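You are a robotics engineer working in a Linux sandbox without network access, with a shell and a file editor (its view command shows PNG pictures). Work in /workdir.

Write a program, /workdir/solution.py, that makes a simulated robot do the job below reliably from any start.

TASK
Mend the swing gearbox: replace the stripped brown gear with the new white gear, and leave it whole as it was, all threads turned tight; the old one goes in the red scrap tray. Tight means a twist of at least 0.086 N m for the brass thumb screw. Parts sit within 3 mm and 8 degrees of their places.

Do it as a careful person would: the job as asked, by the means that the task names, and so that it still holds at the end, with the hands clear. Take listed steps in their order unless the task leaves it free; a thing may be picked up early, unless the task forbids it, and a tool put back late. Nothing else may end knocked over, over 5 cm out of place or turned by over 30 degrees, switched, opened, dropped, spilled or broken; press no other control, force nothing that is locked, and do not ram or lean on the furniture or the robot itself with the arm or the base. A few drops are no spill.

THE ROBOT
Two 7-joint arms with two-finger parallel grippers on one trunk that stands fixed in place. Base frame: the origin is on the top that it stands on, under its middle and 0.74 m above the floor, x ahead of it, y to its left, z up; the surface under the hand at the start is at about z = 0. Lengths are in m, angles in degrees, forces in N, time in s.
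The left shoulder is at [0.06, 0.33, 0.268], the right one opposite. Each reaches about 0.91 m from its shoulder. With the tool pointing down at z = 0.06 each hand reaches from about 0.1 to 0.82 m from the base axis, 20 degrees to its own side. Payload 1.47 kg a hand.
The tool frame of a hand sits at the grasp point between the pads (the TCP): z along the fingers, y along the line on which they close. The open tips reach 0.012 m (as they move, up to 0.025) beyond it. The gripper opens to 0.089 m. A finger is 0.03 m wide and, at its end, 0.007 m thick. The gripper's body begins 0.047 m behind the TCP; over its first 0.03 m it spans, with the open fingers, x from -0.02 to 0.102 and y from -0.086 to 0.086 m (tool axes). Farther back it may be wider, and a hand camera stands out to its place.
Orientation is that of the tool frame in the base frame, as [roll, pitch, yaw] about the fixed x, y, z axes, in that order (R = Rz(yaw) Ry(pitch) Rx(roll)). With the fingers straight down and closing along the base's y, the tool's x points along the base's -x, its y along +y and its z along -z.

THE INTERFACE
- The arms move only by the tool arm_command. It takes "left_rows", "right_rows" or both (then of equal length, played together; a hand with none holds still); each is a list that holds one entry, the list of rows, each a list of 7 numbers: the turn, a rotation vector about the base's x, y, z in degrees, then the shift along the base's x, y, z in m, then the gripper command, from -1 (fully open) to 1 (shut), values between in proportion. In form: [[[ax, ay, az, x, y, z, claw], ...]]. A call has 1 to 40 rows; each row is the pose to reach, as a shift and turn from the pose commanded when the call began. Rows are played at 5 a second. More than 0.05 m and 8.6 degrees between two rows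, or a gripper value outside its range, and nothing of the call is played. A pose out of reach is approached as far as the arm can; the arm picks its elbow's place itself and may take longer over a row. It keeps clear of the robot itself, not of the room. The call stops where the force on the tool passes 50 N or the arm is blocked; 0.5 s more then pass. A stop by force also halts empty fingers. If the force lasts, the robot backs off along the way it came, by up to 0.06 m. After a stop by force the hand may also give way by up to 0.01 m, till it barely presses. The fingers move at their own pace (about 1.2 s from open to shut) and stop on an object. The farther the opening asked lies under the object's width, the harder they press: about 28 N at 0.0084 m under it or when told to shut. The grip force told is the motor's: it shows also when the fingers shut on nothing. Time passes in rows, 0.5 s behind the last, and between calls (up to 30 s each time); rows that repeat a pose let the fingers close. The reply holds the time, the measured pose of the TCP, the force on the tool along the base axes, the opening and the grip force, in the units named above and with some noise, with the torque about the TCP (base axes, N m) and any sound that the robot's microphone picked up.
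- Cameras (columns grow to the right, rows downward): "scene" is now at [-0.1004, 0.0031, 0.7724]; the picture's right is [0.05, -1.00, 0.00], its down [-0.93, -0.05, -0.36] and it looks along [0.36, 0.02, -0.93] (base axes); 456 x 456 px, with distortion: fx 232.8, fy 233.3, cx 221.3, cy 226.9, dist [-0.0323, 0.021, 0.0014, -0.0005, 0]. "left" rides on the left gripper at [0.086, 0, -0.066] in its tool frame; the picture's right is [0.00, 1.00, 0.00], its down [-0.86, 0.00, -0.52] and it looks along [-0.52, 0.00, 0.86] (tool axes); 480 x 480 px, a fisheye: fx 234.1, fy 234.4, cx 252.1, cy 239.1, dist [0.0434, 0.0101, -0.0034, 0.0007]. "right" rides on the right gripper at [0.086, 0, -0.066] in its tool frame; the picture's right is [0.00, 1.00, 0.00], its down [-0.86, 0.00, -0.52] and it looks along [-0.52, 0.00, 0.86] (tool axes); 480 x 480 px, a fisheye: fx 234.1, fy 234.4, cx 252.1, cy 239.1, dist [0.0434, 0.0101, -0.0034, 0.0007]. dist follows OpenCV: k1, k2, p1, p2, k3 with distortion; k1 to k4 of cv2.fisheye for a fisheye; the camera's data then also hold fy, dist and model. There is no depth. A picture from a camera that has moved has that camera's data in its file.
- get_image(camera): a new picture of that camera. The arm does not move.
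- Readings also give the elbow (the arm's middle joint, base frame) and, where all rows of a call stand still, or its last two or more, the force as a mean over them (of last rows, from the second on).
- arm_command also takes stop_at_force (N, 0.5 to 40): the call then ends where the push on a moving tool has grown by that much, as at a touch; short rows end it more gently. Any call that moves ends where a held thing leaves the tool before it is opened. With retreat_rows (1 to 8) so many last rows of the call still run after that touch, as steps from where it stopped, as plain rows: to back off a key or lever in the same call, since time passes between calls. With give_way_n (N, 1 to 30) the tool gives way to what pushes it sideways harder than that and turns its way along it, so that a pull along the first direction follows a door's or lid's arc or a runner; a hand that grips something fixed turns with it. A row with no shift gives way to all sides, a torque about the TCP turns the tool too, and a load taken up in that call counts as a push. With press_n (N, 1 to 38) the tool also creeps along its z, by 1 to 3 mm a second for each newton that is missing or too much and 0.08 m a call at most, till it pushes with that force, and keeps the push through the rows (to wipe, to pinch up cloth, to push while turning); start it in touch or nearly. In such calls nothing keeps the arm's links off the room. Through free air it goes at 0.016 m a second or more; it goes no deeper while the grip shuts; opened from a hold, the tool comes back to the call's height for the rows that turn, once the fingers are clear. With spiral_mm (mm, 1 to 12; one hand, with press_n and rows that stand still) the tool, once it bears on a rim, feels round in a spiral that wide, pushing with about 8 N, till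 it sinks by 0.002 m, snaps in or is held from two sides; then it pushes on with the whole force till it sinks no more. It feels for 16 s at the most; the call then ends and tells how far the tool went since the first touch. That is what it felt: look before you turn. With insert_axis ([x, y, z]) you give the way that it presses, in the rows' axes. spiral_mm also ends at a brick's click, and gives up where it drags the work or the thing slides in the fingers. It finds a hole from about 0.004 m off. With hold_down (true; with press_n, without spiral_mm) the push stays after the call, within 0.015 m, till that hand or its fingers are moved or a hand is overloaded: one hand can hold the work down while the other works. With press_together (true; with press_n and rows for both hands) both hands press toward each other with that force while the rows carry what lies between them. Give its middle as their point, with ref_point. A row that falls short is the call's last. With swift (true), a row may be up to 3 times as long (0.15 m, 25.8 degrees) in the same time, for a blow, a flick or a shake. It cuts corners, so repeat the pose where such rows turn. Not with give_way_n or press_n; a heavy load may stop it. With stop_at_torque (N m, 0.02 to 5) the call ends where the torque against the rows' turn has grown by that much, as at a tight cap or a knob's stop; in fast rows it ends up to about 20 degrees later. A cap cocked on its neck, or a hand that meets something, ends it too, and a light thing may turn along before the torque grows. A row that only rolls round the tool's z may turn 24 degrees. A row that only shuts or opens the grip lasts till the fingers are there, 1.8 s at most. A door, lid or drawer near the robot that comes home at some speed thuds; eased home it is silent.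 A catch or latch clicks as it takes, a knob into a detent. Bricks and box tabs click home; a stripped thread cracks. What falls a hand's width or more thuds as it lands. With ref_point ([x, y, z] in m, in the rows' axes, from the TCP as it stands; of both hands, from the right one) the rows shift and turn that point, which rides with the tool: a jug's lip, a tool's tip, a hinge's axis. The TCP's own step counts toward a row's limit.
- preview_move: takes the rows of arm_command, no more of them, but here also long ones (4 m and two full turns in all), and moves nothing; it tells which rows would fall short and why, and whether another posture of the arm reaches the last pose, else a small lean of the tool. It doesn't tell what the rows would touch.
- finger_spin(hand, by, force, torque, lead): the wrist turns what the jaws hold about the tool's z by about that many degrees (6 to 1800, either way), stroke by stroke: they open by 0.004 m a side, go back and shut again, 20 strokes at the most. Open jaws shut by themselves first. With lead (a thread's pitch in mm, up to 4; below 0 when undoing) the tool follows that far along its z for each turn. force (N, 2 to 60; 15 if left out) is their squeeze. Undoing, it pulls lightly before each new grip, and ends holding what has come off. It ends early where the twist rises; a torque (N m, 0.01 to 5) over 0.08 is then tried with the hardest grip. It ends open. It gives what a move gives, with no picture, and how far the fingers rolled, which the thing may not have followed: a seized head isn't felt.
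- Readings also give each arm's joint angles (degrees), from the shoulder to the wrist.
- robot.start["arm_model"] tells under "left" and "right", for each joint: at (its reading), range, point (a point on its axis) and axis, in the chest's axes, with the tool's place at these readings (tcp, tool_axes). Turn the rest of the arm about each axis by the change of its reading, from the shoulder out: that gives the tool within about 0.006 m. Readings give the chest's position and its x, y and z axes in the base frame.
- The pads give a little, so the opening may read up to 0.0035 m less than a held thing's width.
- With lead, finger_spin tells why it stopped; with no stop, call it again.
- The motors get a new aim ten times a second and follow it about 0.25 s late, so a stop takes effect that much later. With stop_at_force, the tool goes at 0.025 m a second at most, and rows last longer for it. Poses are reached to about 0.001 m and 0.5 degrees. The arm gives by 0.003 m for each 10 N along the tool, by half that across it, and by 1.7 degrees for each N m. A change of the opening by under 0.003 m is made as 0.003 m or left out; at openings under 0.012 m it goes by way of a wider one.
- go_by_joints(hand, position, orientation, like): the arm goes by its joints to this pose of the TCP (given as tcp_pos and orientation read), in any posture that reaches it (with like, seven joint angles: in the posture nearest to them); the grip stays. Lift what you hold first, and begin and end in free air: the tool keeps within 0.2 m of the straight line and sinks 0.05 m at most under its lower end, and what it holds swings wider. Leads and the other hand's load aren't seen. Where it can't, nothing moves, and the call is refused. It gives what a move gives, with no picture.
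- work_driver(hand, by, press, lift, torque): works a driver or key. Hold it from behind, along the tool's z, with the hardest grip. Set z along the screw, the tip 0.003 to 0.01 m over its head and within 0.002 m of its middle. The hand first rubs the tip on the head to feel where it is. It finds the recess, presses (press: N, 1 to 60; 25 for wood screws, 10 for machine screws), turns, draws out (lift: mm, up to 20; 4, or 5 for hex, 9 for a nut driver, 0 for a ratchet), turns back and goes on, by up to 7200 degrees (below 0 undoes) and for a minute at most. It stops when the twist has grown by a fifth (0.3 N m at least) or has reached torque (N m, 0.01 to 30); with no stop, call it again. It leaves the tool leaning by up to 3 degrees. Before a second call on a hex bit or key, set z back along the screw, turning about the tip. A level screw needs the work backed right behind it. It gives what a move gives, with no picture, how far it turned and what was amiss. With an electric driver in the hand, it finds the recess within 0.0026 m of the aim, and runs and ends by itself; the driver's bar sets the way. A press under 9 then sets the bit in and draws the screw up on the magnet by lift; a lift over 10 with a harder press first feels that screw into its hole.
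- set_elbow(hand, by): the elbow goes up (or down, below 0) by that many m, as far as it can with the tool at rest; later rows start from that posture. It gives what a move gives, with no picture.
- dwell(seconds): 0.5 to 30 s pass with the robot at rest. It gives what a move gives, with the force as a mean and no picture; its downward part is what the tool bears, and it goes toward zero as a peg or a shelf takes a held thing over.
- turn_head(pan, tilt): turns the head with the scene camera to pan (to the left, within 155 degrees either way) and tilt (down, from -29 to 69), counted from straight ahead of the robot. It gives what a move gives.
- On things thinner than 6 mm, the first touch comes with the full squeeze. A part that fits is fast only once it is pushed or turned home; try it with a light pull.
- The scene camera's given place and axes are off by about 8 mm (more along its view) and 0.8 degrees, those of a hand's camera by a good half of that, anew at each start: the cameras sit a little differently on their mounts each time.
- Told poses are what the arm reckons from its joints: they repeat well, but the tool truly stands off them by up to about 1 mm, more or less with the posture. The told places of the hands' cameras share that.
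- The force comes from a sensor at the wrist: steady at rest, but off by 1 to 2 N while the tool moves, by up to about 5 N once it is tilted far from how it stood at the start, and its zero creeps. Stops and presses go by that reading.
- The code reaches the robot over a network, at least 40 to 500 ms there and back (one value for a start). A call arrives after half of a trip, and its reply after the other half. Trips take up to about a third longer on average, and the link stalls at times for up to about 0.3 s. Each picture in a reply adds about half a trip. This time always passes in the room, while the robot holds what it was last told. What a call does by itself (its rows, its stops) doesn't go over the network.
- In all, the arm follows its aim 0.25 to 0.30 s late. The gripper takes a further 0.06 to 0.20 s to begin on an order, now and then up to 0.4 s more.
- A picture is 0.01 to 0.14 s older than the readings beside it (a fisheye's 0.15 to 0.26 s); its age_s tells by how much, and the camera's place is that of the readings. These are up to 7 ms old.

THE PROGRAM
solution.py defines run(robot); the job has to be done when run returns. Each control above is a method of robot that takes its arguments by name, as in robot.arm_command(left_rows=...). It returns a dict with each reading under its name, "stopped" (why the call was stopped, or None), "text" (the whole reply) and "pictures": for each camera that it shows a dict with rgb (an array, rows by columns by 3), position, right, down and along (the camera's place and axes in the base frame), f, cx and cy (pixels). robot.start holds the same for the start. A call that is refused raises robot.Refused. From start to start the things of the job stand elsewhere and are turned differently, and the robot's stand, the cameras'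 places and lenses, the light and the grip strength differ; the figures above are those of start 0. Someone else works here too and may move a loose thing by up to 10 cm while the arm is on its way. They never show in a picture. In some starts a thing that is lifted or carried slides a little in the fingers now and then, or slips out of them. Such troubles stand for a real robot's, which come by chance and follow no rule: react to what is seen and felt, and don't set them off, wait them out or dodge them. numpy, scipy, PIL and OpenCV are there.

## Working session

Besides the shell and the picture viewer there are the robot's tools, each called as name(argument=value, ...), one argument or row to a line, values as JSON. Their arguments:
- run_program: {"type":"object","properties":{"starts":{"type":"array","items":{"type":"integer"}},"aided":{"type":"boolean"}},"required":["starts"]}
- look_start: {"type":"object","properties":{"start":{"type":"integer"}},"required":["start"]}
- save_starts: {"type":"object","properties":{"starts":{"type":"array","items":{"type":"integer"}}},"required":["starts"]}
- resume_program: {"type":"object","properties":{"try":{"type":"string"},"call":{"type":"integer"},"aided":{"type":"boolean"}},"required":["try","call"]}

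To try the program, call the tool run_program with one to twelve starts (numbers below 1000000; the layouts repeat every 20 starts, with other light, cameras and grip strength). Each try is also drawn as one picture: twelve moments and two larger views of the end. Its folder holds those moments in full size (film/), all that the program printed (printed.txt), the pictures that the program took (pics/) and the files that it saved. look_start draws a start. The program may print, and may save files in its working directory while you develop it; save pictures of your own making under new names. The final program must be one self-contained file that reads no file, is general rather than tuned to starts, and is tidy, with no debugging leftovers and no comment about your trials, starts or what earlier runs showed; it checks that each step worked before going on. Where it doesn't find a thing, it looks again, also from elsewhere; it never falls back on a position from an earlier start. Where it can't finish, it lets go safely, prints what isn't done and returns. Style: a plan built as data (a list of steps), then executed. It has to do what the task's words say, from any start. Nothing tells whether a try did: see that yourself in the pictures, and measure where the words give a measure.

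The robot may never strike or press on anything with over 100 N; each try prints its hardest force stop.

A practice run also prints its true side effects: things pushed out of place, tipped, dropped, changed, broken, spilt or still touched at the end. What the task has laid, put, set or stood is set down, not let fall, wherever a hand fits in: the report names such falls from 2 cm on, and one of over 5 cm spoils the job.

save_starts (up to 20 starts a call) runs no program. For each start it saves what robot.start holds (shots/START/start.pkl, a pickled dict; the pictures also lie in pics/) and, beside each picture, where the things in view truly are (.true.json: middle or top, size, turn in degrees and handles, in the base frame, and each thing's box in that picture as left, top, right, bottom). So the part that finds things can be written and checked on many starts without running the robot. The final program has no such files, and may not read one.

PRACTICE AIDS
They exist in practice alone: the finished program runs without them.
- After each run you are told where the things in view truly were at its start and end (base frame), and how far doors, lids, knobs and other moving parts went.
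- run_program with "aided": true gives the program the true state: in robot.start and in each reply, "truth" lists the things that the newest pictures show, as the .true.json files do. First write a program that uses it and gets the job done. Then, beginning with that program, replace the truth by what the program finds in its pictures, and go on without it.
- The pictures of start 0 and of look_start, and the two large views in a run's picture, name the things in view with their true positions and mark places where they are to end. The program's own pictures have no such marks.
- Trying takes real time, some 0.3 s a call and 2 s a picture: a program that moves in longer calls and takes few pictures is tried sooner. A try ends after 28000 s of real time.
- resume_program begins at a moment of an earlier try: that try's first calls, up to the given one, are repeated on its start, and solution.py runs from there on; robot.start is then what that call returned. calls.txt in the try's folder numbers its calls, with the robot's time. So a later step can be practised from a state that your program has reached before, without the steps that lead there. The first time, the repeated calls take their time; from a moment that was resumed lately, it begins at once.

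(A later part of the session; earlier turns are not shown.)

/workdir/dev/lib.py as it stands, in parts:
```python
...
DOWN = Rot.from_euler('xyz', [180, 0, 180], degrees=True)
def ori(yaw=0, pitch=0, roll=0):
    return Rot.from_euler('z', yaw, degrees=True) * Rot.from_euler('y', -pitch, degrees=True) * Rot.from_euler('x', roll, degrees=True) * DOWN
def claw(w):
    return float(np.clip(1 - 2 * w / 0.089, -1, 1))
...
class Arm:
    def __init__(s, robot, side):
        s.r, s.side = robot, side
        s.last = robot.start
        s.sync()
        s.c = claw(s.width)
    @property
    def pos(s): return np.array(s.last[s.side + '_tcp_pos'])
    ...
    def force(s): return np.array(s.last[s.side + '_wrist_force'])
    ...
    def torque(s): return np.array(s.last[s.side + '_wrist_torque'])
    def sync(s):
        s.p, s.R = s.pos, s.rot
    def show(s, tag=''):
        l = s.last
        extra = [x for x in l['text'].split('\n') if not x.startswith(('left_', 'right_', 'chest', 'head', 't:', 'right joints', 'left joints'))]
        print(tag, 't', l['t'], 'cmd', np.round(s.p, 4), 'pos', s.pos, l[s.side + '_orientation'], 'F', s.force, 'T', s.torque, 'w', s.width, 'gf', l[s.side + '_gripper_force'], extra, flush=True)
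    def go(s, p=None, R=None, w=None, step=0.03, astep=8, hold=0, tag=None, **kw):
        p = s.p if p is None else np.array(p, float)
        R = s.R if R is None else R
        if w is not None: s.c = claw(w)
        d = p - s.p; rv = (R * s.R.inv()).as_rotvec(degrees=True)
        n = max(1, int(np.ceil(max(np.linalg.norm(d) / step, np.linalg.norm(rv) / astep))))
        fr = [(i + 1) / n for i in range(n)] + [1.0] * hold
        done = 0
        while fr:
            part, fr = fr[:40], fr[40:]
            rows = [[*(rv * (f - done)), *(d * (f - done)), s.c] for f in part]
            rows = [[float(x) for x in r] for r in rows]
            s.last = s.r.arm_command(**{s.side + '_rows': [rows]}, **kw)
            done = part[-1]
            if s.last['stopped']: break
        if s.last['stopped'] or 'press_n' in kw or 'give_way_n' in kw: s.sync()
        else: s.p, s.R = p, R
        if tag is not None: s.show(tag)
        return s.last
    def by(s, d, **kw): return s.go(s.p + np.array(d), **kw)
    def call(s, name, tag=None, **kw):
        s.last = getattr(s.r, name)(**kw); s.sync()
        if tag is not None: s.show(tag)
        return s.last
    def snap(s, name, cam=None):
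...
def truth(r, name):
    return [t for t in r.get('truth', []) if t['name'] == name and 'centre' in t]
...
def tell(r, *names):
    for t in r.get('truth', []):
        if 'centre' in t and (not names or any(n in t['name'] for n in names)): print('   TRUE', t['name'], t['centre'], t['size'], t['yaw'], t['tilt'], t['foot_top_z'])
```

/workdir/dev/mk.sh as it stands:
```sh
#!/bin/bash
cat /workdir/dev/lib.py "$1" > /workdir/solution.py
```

```bash
cd /workdir; python3 - <<'E'
s=open('dev/lib.py').read()
s=s.replace("""        else: s.p, s.R = p, R
""","""        else:
            s.p, s.R = p, R
            if np.linalg.norm(s.force) < 2.5:
                s.p = p + 0.5 * (s.pos - p)
                s.R = Rot.from_rotvec(0.5 * (s.rot * R.inv()).as_rotvec()) * R
        s.aim, s.aimR = p, R
        if s.last['stopped'] and 'as was asked' not in s.last['stopped'] and tag is None: tag = 'STOP'
""")
s=s.replace("p = s.p if p is None else np.array(p, float)","p = s.aim if p is None else np.array(p, float)").replace("R = s.R if R is None else R","R = s.aimR if R is None else R")
s=s.replace("        s.aim, s.aimR = p, R\n","        s.aim, s.aimR = (s.pos if s.last['stopped'] or 'press_n' in kw else p), R\n")
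s=s.replace("        s.sync()\n        s.c =","        s.sync(); s.aim, s.aimR = s.p, s.R\n        s.c =")
s=s.replace("s.go(s.p + np.array(d), **kw)","s.go(s.aim + np.array(d), **kw)")
s=s.replace("s.last = getattr(s.r, name)(**kw); s.sync()","s.last = getattr(s.r, name)(**kw); s.sync(); s.aim = s.p")
s=s.replace("    def by(s","""    def settle(s, p):
        for i in range(5):
            s.go(p, step=0.005)
            if np.linalg.norm((s.pos - p)[:2]) < 0.0003: break
    def path(s, way, **kw):
        rows = []
        for p, R, w in way:
            rows.append([float(x) for x in (*(R * s.R.inv()).as_rotvec(degrees=True), *(p - s.p), claw(w))])
        s.last = s.r.arm_command(**{s.side + '_rows': [rows]}, **kw)
        s.c = claw(way[-1][2])
        if s.last['stopped']: s.sync(); s.aim, s.aimR = s.p, s.R
        else: s.p, s.R = way[-1][:2]; s.aim, s.aimR = s.p, s.R
        return s.last
    def by(s""")
s=s.replace("if not x.startswith(('left_',","if not x.startswith(('stops so far', 'left_',").replace("extra = [x for x","extra = [x[:110] for x")
open('dev/lib.py','w').write(s)
E
cat > dev/a1.py <<'E'
TIP = 0.0253
class Lost(Exception): pass
def run(robot):
    try: job(robot)
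    except Lost as e: print('LOST', e)
def job(robot):
    L, A = Arm(robot, 'left'), Arm(robot, 'right')
    L.go([0.22, 0.50, 0.35])
    A.call('go_by_joints', hand='right', position=[0.30, -0.2, 0.27], orientation=[180, 0, 90], like=[28, -40, 0, 145, 0, 70, -60]); A.aimR = ori(-90)
    n = [0]
    def snap(name):
        n[0] += 1; A.snap(f'{n[0]:03d}_{name}'); return A.shot
    def find(name, near=None):
        ts = truth(A.shot, name)
        if near is not None: ts.sort(key=lambda t: np.linalg.norm(np.array(t['centre']) - near))
        return ts[0] if ts else None
    snap('survey')
    G = np.array(find('black swing knob')['centre']) * [1, 1, 0]
    Z = lambda z: np.array([0, 0, z])
    W = ori(-90)
    def inhand(name, tag):
        snap(tag); t = find(name, A.pos)
        print('  INHAND', tag, 't', A.last['t'], None if t is None else (np.round((np.array(t['centre']) - A.pos) * 1000, 1).tolist(), t['yaw'], t['tilt']), 'w', A.width, 'gf', A.last['right_gripper_force'])
        if A.width < 0.005:
            A.go([*A.aim[:2], 0.2], w=0.08); snap('lost'); tell(A.shot, name)
            raise Lost(f'{name} at {tag}')
    def carry(to, z, name, tag, R=W):
        A.go([*A.aim[:2], max(z, A.aim[2])]); A.go([*to[:2], z], R); inhand(name, tag)
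    def touch(depth, tag, f=2.5):
        A.by([0, 0, -depth], step=0.001, stop_at_force=f, tag=tag)
    for j, (yaw, f) in enumerate(((-90, 0), (-90, 0.06), (-135, 0.02), (-45, 0.02), (0, 0), (0, 0.05))):
        R = ori(yaw); A.go(G + Z(0.147) - R.apply([f, 0, 0]), R, hold=1); snap(f'cal{j}')
    # knob
    A.go(G + Z(0.16), W, w=0.034); A.settle(G + Z(0.145)); A.go(G + Z(0.0965 + TIP), step=0.005); A.settle(A.aim); snap('knob_pre')
    A.go(w=0, hold=1, tag='knob grip'); inhand('black swing knob', 'knob_grip')
    for i in range(8):
        A.by([0, 0, 0.003], step=0.001, tag='pull')
        if A.force[2] > -2: break
    A.go(G + Z(0.15)); inhand('black swing knob', 'knob_up')
    wg = np.array(find('white gear')['centre']) if find('white gear') else np.array(truth(robot.start, 'white gear')[0]['centre'])
    spots = [G + [dx, dy, 0] for dx, dy in ((0.06, -0.145), (-0.04, -0.15), (-0.03, -0.22), (-0.12, -0.03), (-0.11, 0.06))]
    spots = [s for s in spots if np.linalg.norm((s - wg)[:2]) > 0.075 and np.linalg.norm(s[:2] - [0.06, -0.33]) > 0.21]
    cspot, kspot = spots[0], spots[1]
    carry(kspot, 0.15, 'black swing knob', 'knob_carried'); A.go(kspot + Z(0.035)); touch(0.02, 'knob down'); A.go(w=0.034, hold=1); A.by(Z(0.04)); snap('knob_set')
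    A.go([*A.aim[:2], 0.15])
    az = np.degrees(np.arctan2(G[1] + 0.33, G[0] + 0.04 - 0.06))
    lo, hi = -130, az - 25
    holes = {}
    def arc(p0, p1, a0, a1, w, step=22):
        k = int(np.ceil(abs(a1 - a0) / step))
        return [(p0 + (p1 - p0) * (i + 1) / k, ori(a0 + (a1 - a0) * (i + 1) / k), w) for i in range(k)]
    for sgn in (-1, 1):
        S = G + [0.04 * sgn, 0, 0]
        A.go(S + Z(0.15), W, w=0.028); A.go(S + Z(0.0835 + TIP), step=0.005); A.settle(A.aim); snap('screw_pre')
        p = A.aim.copy(); yaw = -90; turned = 0
        f0 = A.force
        for stroke in range(22):
            q = p + Z(0.0008 * (hi - lo) / 360)
            way = [(A.aim, ori(yaw), 0.028)] + arc(A.aim, p, yaw, lo, 0.028) + [(p, ori(lo), 0.028), (p, ori(lo), 0.0)] + arc(p, q, lo, hi, 0.0) + [(q + Z(0.002), ori(hi), 0.0)] * 3
            A.path(way); yaw = hi; p = q; turned += hi - lo
            print('  stroke', stroke, 't', A.last['t'], turned, 'dz', round((A.pos[2] - p[2]) * 1000, 1), np.round((A.pos - p)[:2] * 1000, 1), np.round(A.force - f0, 1), A.torque, A.width, A.last['stopped'])
            if A.force[2] - f0[2] > -2.0: break
            A.aim = p
        A.by(Z(0.01), step=0.002, tag='screw out'); A.go(S + Z(0.15)); inhand('brass thumb screw', 'screw_up')
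        b = np.array(find('screw block')['centre']) if find('screw block') else G + [0.045, -0.235, 0]
        H = b * [1, 1, 0] + [0, -0.022 * sgn, 0]
        carry(H, 0.15, 'brass thumb screw', 'screw_carried')
        A.go(H + Z(0.08)); snap('block'); A.go(H + Z(0.066)); A.settle(A.aim); inhand('brass thumb screw', 'screw_over_block')
        touch(0.02, 'screw down')
        if A.pos[2] > 0.056: A.go(hold=2, press_n=8, spiral_mm=4, tag='spiral')
        holes[sgn] = A.pos
        A.go(w=0.03, hold=1); A.by(Z(0.03)); snap('screw_set'); tell(A.shot, 'thumb', 'block'); A.go([*A.aim[:2], 0.15])
    # cover
    A.go(G + Z(0.15), W, w=0.036); snap('cover_top'); A.go(G + Z(0.0762 + TIP), step=0.005); A.settle(A.aim); snap('cover_pre')
    A.go(w=0, hold=1, tag='cover grip'); inhand('cream gearbox cover', 'cover_grip')
    A.go(G + Z(0.145), step=0.005); inhand('cream gearbox cover', 'cover_up')
    carry(cspot, 0.145, 'cream gearbox cover', 'cover_carried'); A.go(cspot + Z(0.04)); touch(0.02, 'cover down'); A.go(w=0.036, hold=1); A.by(Z(0.04)); snap('cover_set')
    A.go([*A.aim[:2], 0.15])
    # old gear
    A.go(G + Z(0.15), W, w=0.024); snap('open_top'); A.go(G + Z(0.0725 + TIP), step=0.005); A.settle(A.aim); snap('brown_pre')
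    A.go(w=0, hold=1, tag='brown grip'); inhand('stripped brown gear', 'brown_grip')
    A.by(Z(0.004), step=0.001, tag='lift'); A.by(Z(0.004), step=0.001, tag='lift')
    A.go(G + Z(0.162), step=0.005); inhand('stripped brown gear', 'brown_up')
    T = np.array((find('red scrap tray') or truth(robot.start, 'red scrap tray')[0])['centre']) * [1, 1, 0]
    RT = W if T[0] > 0.25 else ori(-20)
    carry(T, 0.162, 'stripped brown gear', 'brown_carried', RT); A.go(T + Z(0.06)); touch(0.02, 'brown down'); A.go(w=0.026, hold=1); A.by(Z(0.04)); snap('brown_set')
    A.go([*A.aim[:2], 0.16]); A.go(G + Z(0.15), W); snap('empty'); A.go(G + Z(0.147) + [0, -0.05, 0]); snap('empty2')
    # new gear
    RW = W if wg[1] < G[1] - 0.2 or abs(wg[0] - G[0]) > 0.09 else ori(0 if wg[0] < G[0] else -150)
    A.go([*wg[:2], 0.16], RW, w=0.03); snap('white_far'); wg = np.array(find('white gear')['centre']) * [1, 1, 0]
    A.go(wg + Z(0.16)); A.go(wg + Z(0.08)); snap('white_near'); A.go(wg + Z(0.0165 + TIP), step=0.005); A.settle(A.aim); snap('white_pre')
    A.go(w=0, hold=1, tag='white grip'); inhand('white gear', 'white_grip')
    carry(G, 0.162, 'white gear', 'white_carried')
    A.go(G + Z(0.153)); A.settle(A.aim); inhand('white gear', 'white_over')
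    touch(0.06, 'white down')
    if A.pos[2] > 0.13:
        A.go(hold=2, press_n=6, spiral_mm=4, tag='spiral'); touch(0.06, 'white down')
    inhand('white gear', 'white_in'); A.go(w=0.024, hold=1); A.go(G + Z(0.15), step=0.01); snap('white_set'); tell(A.shot, 'gear')
    # cover back
    A.go(cspot + Z(0.15), W, w=0.04); snap('cover_far'); c = np.array(find('cream gearbox cover')['centre']) * [1, 1, 0] + [0, 0.013, 0]
    A.go(c + Z(0.07)); snap('cover_near'); A.go(c + Z(0.0042 + TIP), step=0.005); A.settle(A.aim); A.go(w=0, hold=1, tag='cover grip'); inhand('cream gearbox cover', 'cover_grip2')
    carry(G, 0.145, 'cream gearbox cover', 'cover_carried2'); A.settle(G + Z(0.14)); touch(0.045, 'cover down')
    if A.pos[2] > 0.105:
        A.go(hold=2, press_n=6, spiral_mm=4, tag='spiral'); touch(0.04, 'cover down')
    inhand('cream gearbox cover', 'cover_in'); A.go(w=0.036, hold=1); A.go(G + Z(0.15), step=0.01); snap('cover_on'); tell(A.shot, 'cover')
    for sgn in (1, -1):
        S = G + [0.04 * sgn, 0, 0]
        A.go([*holes[sgn][:2], 0.15], W, w=0.03); snap('screw_far'); H = np.array(find('brass thumb screw', holes[sgn])['centre']) * [1, 1, 0]
        A.go(H + Z(0.08)); snap('screw_near'); A.go(H + Z(0.0265 + TIP), step=0.005); A.settle(A.aim); A.go(w=0, hold=1, tag='screw grip'); inhand('brass thumb screw', 'screw_grip2')
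        A.by(Z(0.012), step=0.003)
        carry(S, 0.15, 'brass thumb screw', 'screw_carried2'); A.go(S + Z(0.122)); A.settle(A.aim); inhand('brass thumb screw', 'screw_over')
        touch(0.015, 'screw down')
        if A.pos[2] > 0.1155: A.go(hold=2, press_n=6, spiral_mm=3, tag='spiral')
        inhand('brass thumb screw', 'screw_in')
        p = A.pos; yaw = -90; turned = 0; f0 = A.force; t0 = A.torque; A.go(R=W)
        a0 = -90
        for stroke in range(24):
            q = p - Z(0.0008 * (a0 - lo) / 360)
            A.path(arc(p - Z(0.001), q - Z(0.001), a0, lo, 0.0, 10 if turned < 1500 else 5), stop_at_torque=0.08)
            yaw = (A.rot * DOWN.inv()).as_euler('zyx', degrees=True)[0]; turned += a0 - yaw
            print('  in', stroke, 't', A.last['t'], round(turned), 'z', A.pos[2], np.round((A.pos - p)[:2] * 1000, 1), np.round(A.force - f0, 1), A.torque, A.width, (A.last['stopped'] or '')[:90], A.last.get('heard'))
            if A.last['stopped']: break
            p = np.array([*p[:2], A.pos[2]])
            A.path([(p, ori(lo), 0.0), (p, ori(lo), 0.028)] + arc(p, p, lo, hi, 0.028) + [(p, ori(hi), 0.028), (p, ori(hi), 0.0)]); a0 = hi
        for i in range(12):
            yaw -= 2; A.go(R=ori(yaw), hold=2); print('    twist', round(yaw), A.last['right_orientation'], A.torque, A.force, A.width, A.last.get('heard'))
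            if abs(A.torque[2] - t0[2]) > 0.14: break
        A.go(w=0.028, hold=1); A.go(S + Z(0.15), step=0.01); A.go(R=W); snap('screw_tight'); tell(A.shot, 'thumb', 'cover')
    A.go(kspot + Z(0.15), W, w=0.036); snap('knob_far'); c = np.array(find('black swing knob')['centre']) * [1, 1, 0]
    A.go(c + Z(0.07)); snap('knob_near'); A.go(c + Z(0.0015 + TIP), step=0.005); A.settle(A.aim); A.go(w=0, hold=1, tag='knob grip'); inhand('black swing knob', 'knob_grip2')
    carry(G, 0.15, 'black swing knob', 'knob_carried2'); A.settle(G + Z(0.138)); touch(0.02, 'knob down')
    inhand('black swing knob', 'knob_touch')
    if A.pos[2] > 0.131: A.go(hold=2, press_n=10, spiral_mm=3, tag='spiral')
    for i in range(8):
        A.by(Z(-0.002), step=0.001, tag='push')
        if A.force[2] > 30: break
    inhand('black swing knob', 'knob_in'); A.go(A.pos); A.go(w=0.034, hold=1); A.go(G + Z(0.16), step=0.01); snap('done'); tell(A.shot, 'knob', 'thumb', 'cover', 'gear')
E
dev/mk.sh dev/a1.py
```

```text
(no output)
```

run_program(
  starts=[0],
  aided=true,
)

```text
start 0: the program ran to its end; ended at 747 s after 378 calls; force stops 0; side effects: none; picture: runs/010_start0/film.png
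truly, at the start (base frame, m): white gear middle [0.213, -0.068, 0.013], turned -113.0 degrees; cream gearbox cover middle [0.323, -0.133, 0.081], turned -90.0 degrees; brass thumb screw middle [0.283, -0.12, 0.081], turned -90.0 degrees; brass thumb screw middle [0.363, -0.12, 0.081], turned -90.0 degrees; black swing knob middle [0.323, -0.12, 0.105], turned -90.0 degrees; red scrap tray top [0.303, 0.135, 0.004], turned -90.0 degrees; screw block middle [0.368, -0.355, 0.009], turned -90.0 degrees; red scrap tray middle [0.303, 0.135, 0.012], turned -90.0 degrees; leaflet middle [0.593, -0.018, 0.133], turned -95.0 degrees
truly, at the end (base frame, m): white gear middle [0.323, -0.12, 0.069], turned -114.0 degrees; cream gearbox cover middle [0.323, -0.133, 0.081], turned -89.0 degrees; brass thumb screw middle [0.283, -0.12, 0.081], turned -138.0 degrees; brass thumb screw middle [0.363, -0.12, 0.081], turned -112.0 degrees; black swing knob middle [0.323, -0.12, 0.106], turned -90.0 degrees; stripped brown gear middle [0.304, 0.134, 0.017], turned -90.0 degrees; red scrap tray top [0.303, 0.135, 0.004], turned -90.0 degrees; screw block middle [0.369, -0.356, 0.009], turned -93.0 degrees; leaflet middle [0.593, -0.018, 0.133], turned -95.0 degrees; red scrap tray middle [0.303, 0.135, 0.012], turned -90.0 degrees; white socket module middle [0.273, 0.41, 0.015], turned -90.0 degrees; fan switchboard middle [0.333, 0.6, 0.023], turned -90.0 degrees; grey dimmer module middle [0.353, 0.42, 0.02], turned -90.0 degrees; cream fan regulator middle [0.273, 0.325, 0.02], turned -90.0 degrees; blue regulator knob middle [0.353, 0.355, 0.008], turned -55.0 degrees; black dimmer knob middle [0.353, 0.295, 0.008], turned -90.0 degrees
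9.9, 0.0, 89.9] F [ 0.1 -1.  -0.2] T [0.17 0.02 0.02] w 0.0198 gf 27.6 []
  INHAND knob_grip2 t 721.5 ([0.1, -0.2, -17.0], -90.0, 0) w 0.0198 gf 27.6
  INHAND knob_carried2 t 725.0 ([-0.3, 0.5, -17.0], -89.0, 0) w 0.0198 gf 27.7
knob down t 733.5 cmd [ 0.3226 -0.12    0.1233] pos [ 0.3226 -0.12    0.1233] [-180.0, 0.0, 89.8] F [-0.1 -0.9  0.1] T [0.14 0.   0.02] w 0.0198 gf 27.6 ['stopped in row 18 (right hand): the force on the tool changed by as much as was asked; the commanded pose now ']
  INHAND knob_touch t 733.5 ([0.4, 0.0, -17.3], -90.0, 0) w 0.0198 gf 27.6
push t 734.8 cmd [ 0.3226 -0.12    0.1213] pos [ 0.323  -0.1198  0.1233] [180.0, 0.0, 90.2] F [-1.7 -2.3  5.1] T [0.12 0.02 0.  ] w 0.0198 gf 27.7 []
push t 736.0 cmd [ 0.3226 -0.12    0.1193] pos [ 0.323  -0.1198  0.1232] [179.9, 0.0, 90.3] F [-1.1 -4.1  8.7] T [0.12 0.09 0.01] w 0.0198 gf 28.1 []
push t 737.2 cmd [ 0.3226 -0.12    0.1173] pos [ 0.323  -0.1198  0.1232] [179.9, 0.0, 90.3] F [-3.5 -5.7 13.7] T [0.09 0.07 0.02] w 0.0198 gf 28.0 []
push t 738.5 cmd [ 0.3226 -0.12    0.1153] pos [ 0.323  -0.1198  0.1231] [179.9, 0.0, 90.3] F [-5.2 -6.9 18.6] T [0.03 0.17 0.01] w 0.0198 gf 28.0 []
push t 739.6 cmd [ 0.3226 -0.12    0.1133] pos [ 0.3231 -0.1198  0.1231] [179.9, 0.1, 90.3] F [-7.2 -8.6 23.6] T [0.01 0.2  0.01] w 0.0198 gf 27.5 []
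push t 740.9 cmd [ 0.3226 -0.12    0.1113] pos [ 0.3231 -0.1198  0.1228] [179.9, 0.0, 90.3] F [-9.4 -9.9 27.7] T [0.01 0.21 0.01] w 0.0198 gf 27.5 []
push t 742.1 cmd [ 0.3226 -0.12    0.1093] pos [ 0.3231 -0.1195  0.1219] [179.9, 0.0, 90.3] F [-9.9 -9.7 28.7] T [-0.05  0.23  0.01] w 0.0198 gf 27.8 []
push t 743.3 cmd [ 0.3226 -0.12    0.1073] pos [ 0.3231 -0.1192  0.1206] [179.8, -0.1, 90.3] F [-11.3  -8.2  30.4] T [-0.01  0.25 -0.01] w 0.0198 gf 27.9 []
  INHAND knob_in t 743.3 ([-0.1, -0.8, -14.6], -90.0, 1) w 0.0198 gf 27.9
   TRUE white gear [0.323, -0.12, 0.069] [0.025, 0.025, 0.026] -114.0 0 [0.056, 0.082]
   TRUE cream gearbox cover [0.323, -0.133, 0.081] [0.074, 0.096, 0.017] -89.0 0 [0.072, 0.089]
   TRUE brass thumb screw [0.283, -0.12, 0.081] [0.018, 0.018, 0.028] -138.0 0 [0.067, 0.095]
   TRUE brass thumb screw [0.363, -0.12, 0.081] [0.018, 0.018, 0.028] -112.0 0 [0.067, 0.095]
   TRUE black swing knob [0.323, -0.12, 0.106] [0.02, 0.02, 0.02] -90.0 0 [0.096, 0.116]
   TRUE blue regulator knob [0.353, 0.355, 0.008] [0.029, 0.029, 0.016] -55.0 0 [0.0, 0.016]
   TRUE black dimmer knob [0.353, 0.295, 0.008] [0.018, 0.018, 0.016] -90.0 0 [0.0, 0.016]
```

```bash
cd /workdir; grep -v "^  stroke \(.\|10\) " runs/010_start0/printed.txt | sed -e 's/cmd \[[^]]*\] //' -e 's/stopped in row/row/' -e 's/(right hand): the force on the tool changed.*//' | cut -c1-200 | head -135
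```

```text
knob grip t 26.7 pos [ 0.3229 -0.12    0.1218] [179.9, 0.1, 89.9] F [ 0.3 -0.3  0.4] T [ 0.02  0.01 -0.01] w 0.0198 gf 27.1 []
  INHAND knob_grip t 26.7 ([0.1, 0.0, -16.8], -90.0, 0) w 0.0198 gf 27.1
pull t 28.2 pos [ 0.3229 -0.12    0.1218] [179.9, 0.0, 89.9] F [ 3.1  2.1 -7.4] T [ 0.07 -0.02 -0.01] w 0.0198 gf 27.5 []
pull t 29.4 pos [ 0.3229 -0.12    0.1218] [179.9, 0.0, 89.9] F [  6.4   4.7 -14.6] T [ 0.1  -0.08 -0.01] w 0.0198 gf 27.6 []
pull t 30.9 pos [ 0.3236 -0.1195  0.1307] [-179.8, -0.1, 90.4] F [0.1 0.1 0.2] T [0.01 0.01 0.  ] w 0.0198 gf 28.2 ['heard: pop']
  INHAND knob_up t 31.8 ([-0.1, -0.1, -16.6], -90.0, 0) w 0.0198 gf 27.8
  INHAND knob_carried t 34.5 ([-0.3, 0.0, -16.5], -90.0, 0) w 0.0198 gf 27.5
knob down t 38.8 pos [ 0.2835 -0.27    0.0266] [-180.0, 0.2, 90.1] F [ 0.1 -0.1  0.7] T [0.05 0.01 0.01] w 0.0198 gf 27.9 ['row 11 
  stroke 11 t 114.0 1676.695702021463 dz 0.2 [-0.   0.1] [ 1.9  2.2 -5. ] [ 0.02 -0.04 -0.02] 0.0179 None
  stroke 12 t 119.5 1816.4203438565849 dz 0.1 [-0.1  0. ] [ 1.4  1.3 -5.6] [ 0.05 -0.02  0.02] 0.0179 None
  stroke 13 t 125.0 1956.1449856917068 dz 0.5 [-0.2  0.3] [ 1.7  2.1 -5. ] [ 0.06 -0.03 -0.02] 0.0179 None
  stroke 14 t 130.7 2095.8696275268285 dz 2.2 [-0.1 -0.2] [-0.1  0.  -0.1] [0.02 0.   0.  ] 0.0175 None
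screw out t 132.5 pos [ 0.2826 -0.1205  0.1257] [-179.8, 0.0, -170.3] F [ 0.  -0.3  0.3] T [0.03 0.01 0.  ] w 0.0175 gf 27.4 []
  INHAND screw_up t 133.3 ([0.5, -0.2, -28.1], -160.0, 0) w 0.0175 gf 27.9
  INHAND screw_carried t 137.3 ([0.1, -0.3, -28.8], 100.0, 0) w 0.0175 gf 28.2
  INHAND screw_over_block t 140.4 ([-0.2, -0.2, -28.5], 100.0, 0) w 0.0175 gf 27.9
screw down t 144.5 pos [ 0.3682 -0.3331  0.0523] [180.0, -0.1, 89.8] F [0.  0.1 0.3] T [0.01 0.02 0.01] w 0.0175 gf 27.9 ['row 18 
   TRUE brass thumb screw [0.368, -0.333, 0.024] [0.018, 0.018, 0.028] 100.0 0 [0.01, 0.038]
   TRUE brass thumb screw [0.363, -0.12, 0.081] [0.018, 0.018, 0.028] -90.0 0 [0.067, 0.095]
   TRUE screw block [0.368, -0.355, 0.009] [0.08, 0.04, 0.018] -90.0 0 [0.0, 0.018]
  stroke 11 t 217.8 1676.695702021463 dz -0.1 [0.2 0.4] [ 1.2  3.8 -2.9] [ 0.02 -0.03 -0.01] 0.0179 None
  stroke 12 t 223.2 1816.4203438565849 dz 0.3 [0.1 0.4] [ 1.7  3.9 -4.6] [ 0.08 -0.05 -0.01] 0.0175 None
  stroke 13 t 228.7 1956.1449856917068 dz 0.1 [0.2 0.4] [ 1.9  4.  -5.1] [ 0.06 -0.03  0.03] 0.0179 None
  stroke 14 t 234.2 2095.8696275268285 dz 1.9 [-0.3  0.2] [ 0.8  0.7 -0.3] [ 0.09 -0.03 -0.01] 0.0179 None
screw out t 236.0 pos [ 0.3635 -0.1203  0.1257] [-179.9, -0.1, -170.6] F [-0.2 -0.1  0.1] T [ 0.02 -0.03  0.  ] w 0.0179 gf 27.7 []
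  INHAND screw_up t 236.9 ([0.7, -0.4, -28.3], -148.0, 6) w 0.0179 gf 27.3
  INHAND screw_carried t 241.0 ([0.2, 0.1, -28.1], 112.0, 6) w 0.0179 gf 28.0
  INHAND screw_over_block t 247.2 ([0.2, -0.3, -28.3], 112.0, 6) w 0.0179 gf 27.8
screw down t 249.8 pos [ 0.3681 -0.3764  0.0589] [-179.9, 0.0, 90.0] F [ 0.1 -0.2 -0.1] T [0.05 0.02 0.01] w 0.0179 gf 28.5 ['row 10 
spiral t 267.4 pos [ 0.3684 -0.3768  0.0513] [179.6, 0.3, 90.7] F [-0.7 -3.4 10.7] T [0.02 0.09 0.01] w 0.0179 gf 27.5 ['the right tool went since the first touch: [-0.0001, 0.0004, -0.0011]']
   TRUE brass thumb screw [0.371, -0.334, 0.024] [0.018, 0.018, 0.028] 98.0 0 [0.01, 0.038]
   TRUE brass thumb screw [0.368, -0.377, 0.024] [0.018, 0.018, 0.028] 114.0 0 [0.01, 0.038]
   TRUE screw block [0.37, -0.355, 0.009] [0.08, 0.04, 0.018] -93.0 0 [0.0, 0.018]
cover grip t 278.3 pos [ 0.3232 -0.12    0.1018] [179.7, 0.1, 90.0] F [-0.1 -0.2  0.2] T [ 0.03 -0.02  0.  ] w 0.0232 gf 27.9 []
  INHAND cover_grip t 278.3 ([-0.2, -13.0, -20.8], -90.0, 0) w 0.0232 gf 27.9
  INHAND cover_up t 280.8 ([0.0, -13.0, -20.0], -90.0, 1) w 0.0232 gf 27.6
  INHAND cover_carried t 283.5 ([-0.5, -12.8, -20.4], -90.0, 0) w 0.0232 gf 28.0
cover down t 288.0 pos [ 0.383  -0.2653  0.0308] [179.8, -0.2, 90.0] F [0.4 0.  0.2] T [0.01 0.06 0.  ] w 0.0232 gf 27.7 ['row 12 
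brown grip t 298.1 pos [ 0.3229 -0.12    0.0978] [179.9, -0.1, 90.0] F [0.4 0.  0.1] T [0.   0.07 0.02] w 0.0129 gf 28.2 []
  INHAND brown_grip t 298.1 ([0.1, 0.0, -28.8], -90.0, 0) w 0.0129 gf 28.2
lift t 299.8 pos [ 0.3234 -0.1199  0.102 ] [179.9, -0.1, 90.0] F [-0.1 -0.4  0. ] T [0.06 0.05 0.  ] w 0.0129 gf 27.6 []
lift t 301.2 pos [ 0.3233 -0.12    0.1057] [-179.6, 0.4, 90.0] F [ 0.1 -0.3  0.2] T [ 0.04  0.05 -0.01] w 0.0129 gf 28.3 []
  INHAND brown_up t 304.2 ([-0.5, 0.0, -29.0], -90.0, 0) w 0.0129 gf 28.3
  INHAND brown_carried t 307.5 ([0.0, 0.5, -28.0], -90.0, 0) w 0.0129 gf 28.0
brown down t 312.9 pos [0.3032 0.1353 0.0458] [-180.0, 0.2, 89.8] F [ 0.3 -0.3  0.7] T [0.02 0.04 0.  ] w 0.0129 gf 28.2 ['row 17 
white grip t 331.7 pos [ 0.2131 -0.0676  0.0425] [179.9, 0.1, 90.4] F [ 0.1 -0.1  0.3] T [0.04 0.02 0.01] w 0.0141 gf 28.0 []
  INHAND white_grip t 331.7 ([-0.1, -0.4, -29.5], -113.0, 0) w 0.0141 gf 28.0
  INHAND white_carried t 335.0 ([0.2, -1.0, -29.3], -114.0, 0) w 0.0141 gf 28.0
  INHAND white_over t 339.9 ([0.5, -0.4, -29.9], -114.0, 0) w 0.0141 gf 27.9
white down t 352.6 pos [ 0.323  -0.1194  0.0984] [-179.9, -0.3, 89.9] F [-0.1 -0.1  0.3] T [0.02 0.   0.01] w 0.0141 gf 28.5 ['row 17 
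  INHAND white_in t 352.6 ([0.0, -0.6, -29.4], -114.0, 0) w 0.0141 gf 28.5
   TRUE black crank gear [0.323, -0.144, 0.055] [0.034, 0.034, 0.018] -90.0 0 [0.046, 0.064]
   TRUE white gear [0.323, -0.12, 0.069] [0.025, 0.025, 0.026] -114.0 0 [0.056, 0.082]
   TRUE cream gearbox cover [0.383, -0.278, 0.009] [0.074, 0.096, 0.017] -90.0 0 [0.0, 0.017]
cover grip t 363.6 pos [ 0.3833 -0.265   0.0293] [180.0, 0.0, 90.1] F [ 0.3 -0.4  0.3] T [0.08 0.04 0.01] w 0.0232 gf 28.2 []
  INHAND cover_grip2 t 363.6 ([-0.3, -13.0, -20.3], -90.0, 0) w 0.0232 gf 28.2
  INHAND cover_carried2 t 367.0 ([0.1, -13.6, -20.9], -90.0, 0) w 0.0232 gf 27.9
cover down t 380.7 pos [ 0.3229 -0.1201  0.1017] [-180.0, 0.0, 90.1] F [ 0.1 -0.4  0.2] T [0.04 0.03 0.  ] w 0.0232 gf 28.4 ['row 2 
  INHAND cover_in t 380.7 ([0.1, -12.9, -20.7], -90.0, 0) w 0.0232 gf 28.4
   TRUE cream gearbox cover [0.323, -0.133, 0.081] [0.074, 0.096, 0.017] -90.0 0 [0.072, 0.089]
screw grip t 392.0 pos [ 0.3674 -0.3771  0.0518] [179.7, 0.0, 90.1] F [ 0.5 -0.2 -0.1] T [0.02 0.06 0.01] w 0.0179 gf 27.6 []
  INHAND screw_grip2 t 392.0 ([0.6, -0.9, -26.8], 114.0, 0) w 0.0179 gf 27.6
  INHAND screw_carried2 t 397.3 ([0.5, -0.2, -26.6], 114.0, 0) w 0.0179 gf 28.0
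  INHAND screw_over t 399.0 ([0.0, -0.9, -27.3], 114.0, 0) w 0.0179 gf 27.6
screw down t 402.0 pos [ 0.3628 -0.1193  0.113 ] [180.0, 0.1, 90.1] F [0.  0.4 0.5] T [ 0.01 -0.02  0.01] w 0.0179 gf 27.7 ['row 12 
  INHAND screw_in t 402.0 ([0.2, -0.7, -28.0], 114.0, 0) w 0.0179 gf 27.7
  in 0 t 404.3 41 z 0.1129 [ 0.3 -0.1] [-0.5 -0.6  2.4] [0.09 0.1  0.02] 0.0179  None
  in 1 t 411.8 180 z 0.1123 [ 0.2 -0.5] [-0.9 -1.   2.4] [0.07 0.07 0.02] 0.0179  None
  in 2 t 419.3 321 z 0.1118 [ 0.3 -0.4] [-1.3 -1.7  2.6] [0.05 0.04 0.01] 0.0175  None
  in 3 t 426.8 461 z 0.1111 [ 0.1 -0.5] [-1.  -1.6  2.2] [0.05 0.06 0.03] 0.0175  None
  in 4 t 435.1 601 z 0.1108 [ 0.  -0.7] [-1.1 -1.6  2.3] [0.06 0.05 0.04] 0.0179  None
  in 5 t 442.4 741 z 0.1103 [ 0.2 -0.5] [-1.  -1.3  2.4] [0.1  0.05 0.02] 0.0179  None
  in 6 t 450.1 881 z 0.1096 [ 0.1 -0.4] [-0.8 -1.5  2.4] [0.04 0.03 0.02] 0.0179  None
  in 7 t 457.6 1021 z 0.1091 [ 0.4 -0.6] [-0.9 -1.1  1.9] [0.04 0.   0.02] 0.0175  None
  in 8 t 465.2 1161 z 0.1085 [ 0.2 -0.4] [-0.9 -1.4  2.3] [0.03 0.03 0.02] 0.0175  None
  in 9 t 472.7 1301 z 0.1077 [ 0.3 -0.4] [-1.  -0.7  2.3] [0.04 0.02 0.02] 0.0179  None
  in 10 t 479.9 1441 z 0.1073 [ 0.2 -0.3] [-1.  -1.2  2.3] [0.05 0.02 0.  ] 0.0179  None
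  in 11 t 487.4 1581 z 0.1076 [ 0.2 -0.5] [-2.2 -2.   4.5] [0.06 0.06 0.01] 0.0175  None
  in 12 t 497.6 1721 z 0.107 [ 0.4 -0.6] [-1.2 -1.3  2. ] [0.05 0.07 0.03] 0.0175  None
  in 13 t 507.9 1861 z 0.1066 [ 0.4 -0.7] [-1.3 -1.4  2.2] [0.13 0.   0.04] 0.0179  None
  in 14 t 518.2 2001 z 0.1058 [ 0.4 -0.4] [-0.8 -1.6  2.2] [0.07 0.08 0.03] 0.0179  None
  in 15 t 523.7 2016 z 0.1054 [ 0.1 -0.5] [-0.4 -0.8  0.1] [ 0.17  0.07 -0.04] 0.0179 row 5 (right hand): the torque grew by the amount asked; the commanded pose is  None
    twist -7 [179.9, -0.1, 173.7] [0.21 0.08 0.02] [-0.1 -1.2  0.7] 0.0179 None
    twist -9 [180.0, -0.1, 171.5] [0.16 0.04 0.09] [-0.4 -1.1  0.7] 0.0179 None
    twist -11 [180.0, -0.1, 169.5] [0.08 0.02 0.04] [ 0.3 -0.2  0. ] 0.0179 None
    twist -13 [179.9, -0.1, 167.2] [0.11 0.07 0.11] [ 0.2 -0.4 -0.1] 0.0179 None
    twist -15 [-179.7, 0.1, 165.3] [0.18 0.05 0.08] [ 0.7 -0.7 -0.3] 0.0179 None
    twist -17 [179.9, -0.1, 163.5] [0.07 0.07 0.14] [-0.2 -0.4 -0.1] 0.0179 None
    twist -19 [-180.0, -0.1, 161.3] [0.13 0.05 0.07] [ 0.3 -0.7 -0.2] 0.0179 None
    twist -21 [179.8, 0.4, 159.4] [0.08 0.06 0.08] [-0.2 -0.7  0.2] 0.0179 None
    twist -23 [-180.0, -0.1, 156.9] [0.16 0.07 0.06] [ 0.3 -0.6 -0.3] 0.0179 None
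    twist -25 [-180.0, -0.1, 155.5] [0.09 0.05 0.07] [ 0.3 -0.3 -0.1] 0.0179 None
    twist -27 [-180.0, -0.1, 153.3] [0.17 0.02 0.09] [-0.2 -0.7  0. ] 0.0179 None
    twist -29 [-179.9, -0.1, 151.5] [0.14 0.06 0.07] [ 0.6  0.6 -3.6] 0.0175 None
   TRUE cream gearbox cover [0.323, -0.133, 0.081] [0.074, 0.096, 0.017] -89.0 0 [0.072, 0.089]
   TRUE brass thumb screw [0.371, -0.335, 0.024] [0.018, 0.018, 0.028] 97.0 0 [0.01, 0.038]
   TRUE brass thumb screw [0.363, -0.12, 0.081] [0.018, 0.018, 0.028] -111.0 0 [0.067, 0.095]
screw grip t 556.1 pos [ 0.3713 -0.3352  0.0518] [-179.9, 0.0, 90.0] F [ 0.3 -0.8  0. ] T [0.12 0.03 0.01] w 0.0175 gf 27.6 []
  INHAND screw_grip2 t 556.1 ([-0.3, 0.2, -27.8], 97.0, 0) w 0.0175 gf 27.6
  INHAND screw_carried2 t 561.3 ([0.1, 0.1, -27.5], 98.0, 0) w 0.0175 gf 28.0
  INHAND screw_over t 565.4 ([0.2, 0.2, -28.2], 98.0, 0) w 0.0175 gf 28.0
screw down t 567.6 pos [ 0.2827 -0.1203  0.1166] [-180.0, 0.1, 89.8] F [ 0.1 -0.8 -0.5] T [0.09 0.03 0.02] w 0.0175 gf 27.6 ['row 8 
spiral t 573.3 pos [ 0.2827 -0.1214  0.1136] [179.4, -0.3, 89.6] F [ 0.9 -0.8  0.7] T [0.1  0.   0.04] w 0.0175 gf 27.6 ['the right tool went since the first touch: [-0.0004, -0.0007, -0.0025]', 'row 
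  INHAND screw_in t 573.3 ([0.3, 1.4, -28.6], 99.0, 0) w 0.0175 gf 27.6
  in 0 t 575.6 40 z 0.1134 [-0.4  0.4] [-1.6 -0.6  2.1] [0.12 0.04 0.03] 0.0175  None
  in 1 t 583.1 180 z 0.113 [0.5 1.5] [ 0.2  4.4 -1.1] [ 0.27 -0.03  0.01] 0.0179  None
  in 2 t 590.4 320 z 0.1126 [0.7 2.1] [-0.4  4.1 -1.1] [ 0.26 -0.01  0.02] 0.0179  None
  in 3 t 597.9 459 z 0.1124 [0.6 2.3] [-0.3  4.6 -0.9] [0.21 0.01 0.03] 0.0179  None
  in 4 t 605.4 599 z 0.1122 [0.7 1.9] [-0.3  4.4 -0.3] [0.13 0.09 0.03] 0.0175  None
  in 5 t 612.9 739 z 0.1115 [0.2 1.3] [0.9 2.8 0.3] [0.11 0.07 0.02] 0.0175  None
  in 6 t 620.1 878 z 0.1113 [0.8 2. ] [ 0.3  3.5 -0.9] [ 0.27 -0.02  0.02] 0.0179  None
  in 7 t 627.5 1018 z 0.1108 [0.6 1.8] [-0.1  4.1 -0.9] [0.15 0.   0.03] 0.0179  None
  in 8 t 635.4 1158 z 0.1104 [0.9 2.1] [-0.4  4.9 -1. ] [ 0.33 -0.05  0.03] 0.0175  None
  in 9 t 642.7 1297 z 0.1101 [1. 2.] [ 0.3  3.3 -0.8] [ 0.26 -0.01  0.03] 0.0175  None
  in 10 t 650.2 1437 z 0.1097 [0.9 2.2] [ 0.8  3.3 -0.9] [0.23 0.11 0.01] 0.0179  None
  in 11 t 657.6 1577 z 0.1094 [0.5 1.6] [ 0.1  5.2 -1. ] [0.32 0.   0.01] 0.0179  None
  in 12 t 667.6 1716 z 0.1089 [0.7 1.8] [ 0.1  4.5 -0.8] [0.23 0.02 0.02] 0.0179  None
  in 13 t 677.7 1856 z 0.1086 [0.9 2. ] [ 0.4  4.  -0.9] [ 0.3  -0.05  0.02] 0.0175  None
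  in 14 t 687.8 1995 z 0.1083 [0.8 1.7] [-0.2  4.3 -0.7] [ 0.28 -0.11  0.01] 0.0175  None
  in 15 t 694.2 2021 z 0.1083 [-0.5  1.8] [-1.3  0.2 -0.7] [ 0.09 -0.03 -0.01] 0.0179 row 6 (right hand): the torque grew by the amount asked; the commanded pose is  None
    twist -18 [-179.9, 0.1, 162.3] [0.11 0.02 0.06] [ 0.2 -0.6 -0.1] 0.0179 None
    twist -20 [-179.9, 0.1, 160.4] [0.11 0.   0.07] [ 0.2 -0.7 -0.2] 0.0179 None
    twist -22 [179.8, 0.0, 157.9] [0.1  0.02 0.12] [ 0.  -0.7  0.1] 0.0179 None
    twist -24 [179.7, 0.0, 155.9] [0.1  0.03 0.07] [ 0.2 -0.2 -0.2] 0.0175 None
    twist -26 [-179.9, 0.2, 154.0] [0.19 0.02 0.08] [ 0.  -0.2 -0.6] 0.0175 None
    twist -28 [-179.8, -0.3, 152.1] [ 0.22 -0.05  0.07] [-0.2 -1.1  0. ] 0.0175 None
    twist -30 [-180.0, 0.2, 150.2] [0.05 0.04 0.07] [-0.3 -1.2  0.3] 0.0175 None
    twist -32 [-179.9, -0.3, 148.0] [0.13 0.05 0.11] [0.  2.6 0. ] 0.0175 None
    twist -34 [180.0, -0.4, 146.1] [0.13 0.03 0.08] [-0.6  1.5  0.1] 0.0175 None
    twist -36 [179.8, 0.2, 144.0] [0.14 0.1  0.11] [ 0.   3.9 -0.2] 0.0175 None
    twist -38 [179.7, 0.1, 142.1] [0.17 0.06 0.1 ] [-0.4  3.  -0.3] 0.0175 None
    twist -40 [179.6, 0.0, 140.2] [ 0.26 -0.03  0.12] [-1.   2.4  0.2] 0.0175 None
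   TRUE cream gearbox cover [0.323, -0.133, 0.081] [0.074, 0.096, 0.017] -89.0 0 [0.072, 0.089]
   TRUE brass thumb screw [0.283, -0.12, 0.081] [0.018, 0.018, 0.028] -138.0 0 [0.067, 0.095]
   TRUE brass thumb screw [0.363, -0.12, 0.081] [0.018, 0.018, 0.028] -112.0 0 [0.067, 0.095]
```

```bash
cd /workdir; python3 - <<'E'
s=open('dev/a1.py').read()
a=s.index("        for i in range(12):\n            yaw -= 2")
b=s.index("        A.go(w=0.028, hold=1); A.go(S + Z(0.15), step=0.01); A.go(R=W)")
s=s[:a]+'''        if sgn == 1:
            for i in range(10):
                yaw -= 4; A.go(R=ori(yaw)); ts = [robot.dwell(seconds=0.5)['right_wrist_torque'][2] for k in range(2)] + [robot.dwell(seconds=2)['right_wrist_torque'][2]]
                print('    twist', round(yaw), A.last['right_orientation'], A.torque[2], ts, A.force, A.width, A.last.get('heard'))
            snap('tw'); tell(A.shot, 'thumb')
        else:
            snap('tw'); tell(A.shot, 'thumb')
            A.go(w=0.028, hold=1); A.go(R=ori(-40))
            for tq in (0.12, 0.2):
                A.call('finger_spin', tag='fspin', hand='right', by=90, force=60, torque=tq, lead=0.8); print(A.last['text'].split('head pan')[1]); snap('tw'); tell(A.shot, 'thumb')
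'''+s[b:]
s=s.replace("p = A.pos; yaw = -90; turned = 0; f0 = A.force; t0 = A.torque; A.go(R=W)","p = np.array([*S[:2], A.pos[2]]); yaw = -90; turned = 0; f0 = A.force; t0 = A.torque; A.go(p, R=W)")
s=s.replace("[(q + Z(0.002), ori(hi), 0.0)] * 3","[(q + Z(0.0015 if turned > 1600 else 0), ori(hi), 0.0)] * (3 if turned > 1600 else 1)").replace("if A.force[2] - f0[2] > -2.0: break","if turned - (hi - lo) > 1600 and A.force[2] - f0[2] > -1.5: break")
a=s.index("    for i in range(8):\n        A.by(Z(-0.002)")
b=s.index("    inhand('black swing knob', 'knob_in')")
s=s[:a]+'''    f0 = A.force
    for i in range(14):
        f = A.force - f0
        A.by(np.array([f[0] * 0.00018, f[1] * 0.00018, -0.001]), step=0.002, hold=2, tag='push')
        if A.force[2] > 30: break
    A.go(A.pos, hold=2, tag='relax'); A.by(Z(0.002), hold=2, tag='pulltest'); A.by(Z(-0.002))
'''+s[b:]
s=s.replace("snap('done'); tell(A.shot, 'knob', 'thumb', 'cover', 'gear')","""snap('done'); tell(A.shot, 'swing knob', 'thumb', 'cover', 'gear')
    A.go(G + Z(0.146), w=0, hold=1); touch(0.01, 'knob top'); A.go(hold=12, press_n=35, tag='press'); A.go(G + Z(0.146)); touch(0.01, 'knob top'); A.go(G + Z(0.18)); snap('done2'); tell(A.shot, 'swing knob')""")
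open('dev/a1.py','w').write(s)
E
dev/mk.sh dev/a1.py
```

```text
(no output)
```

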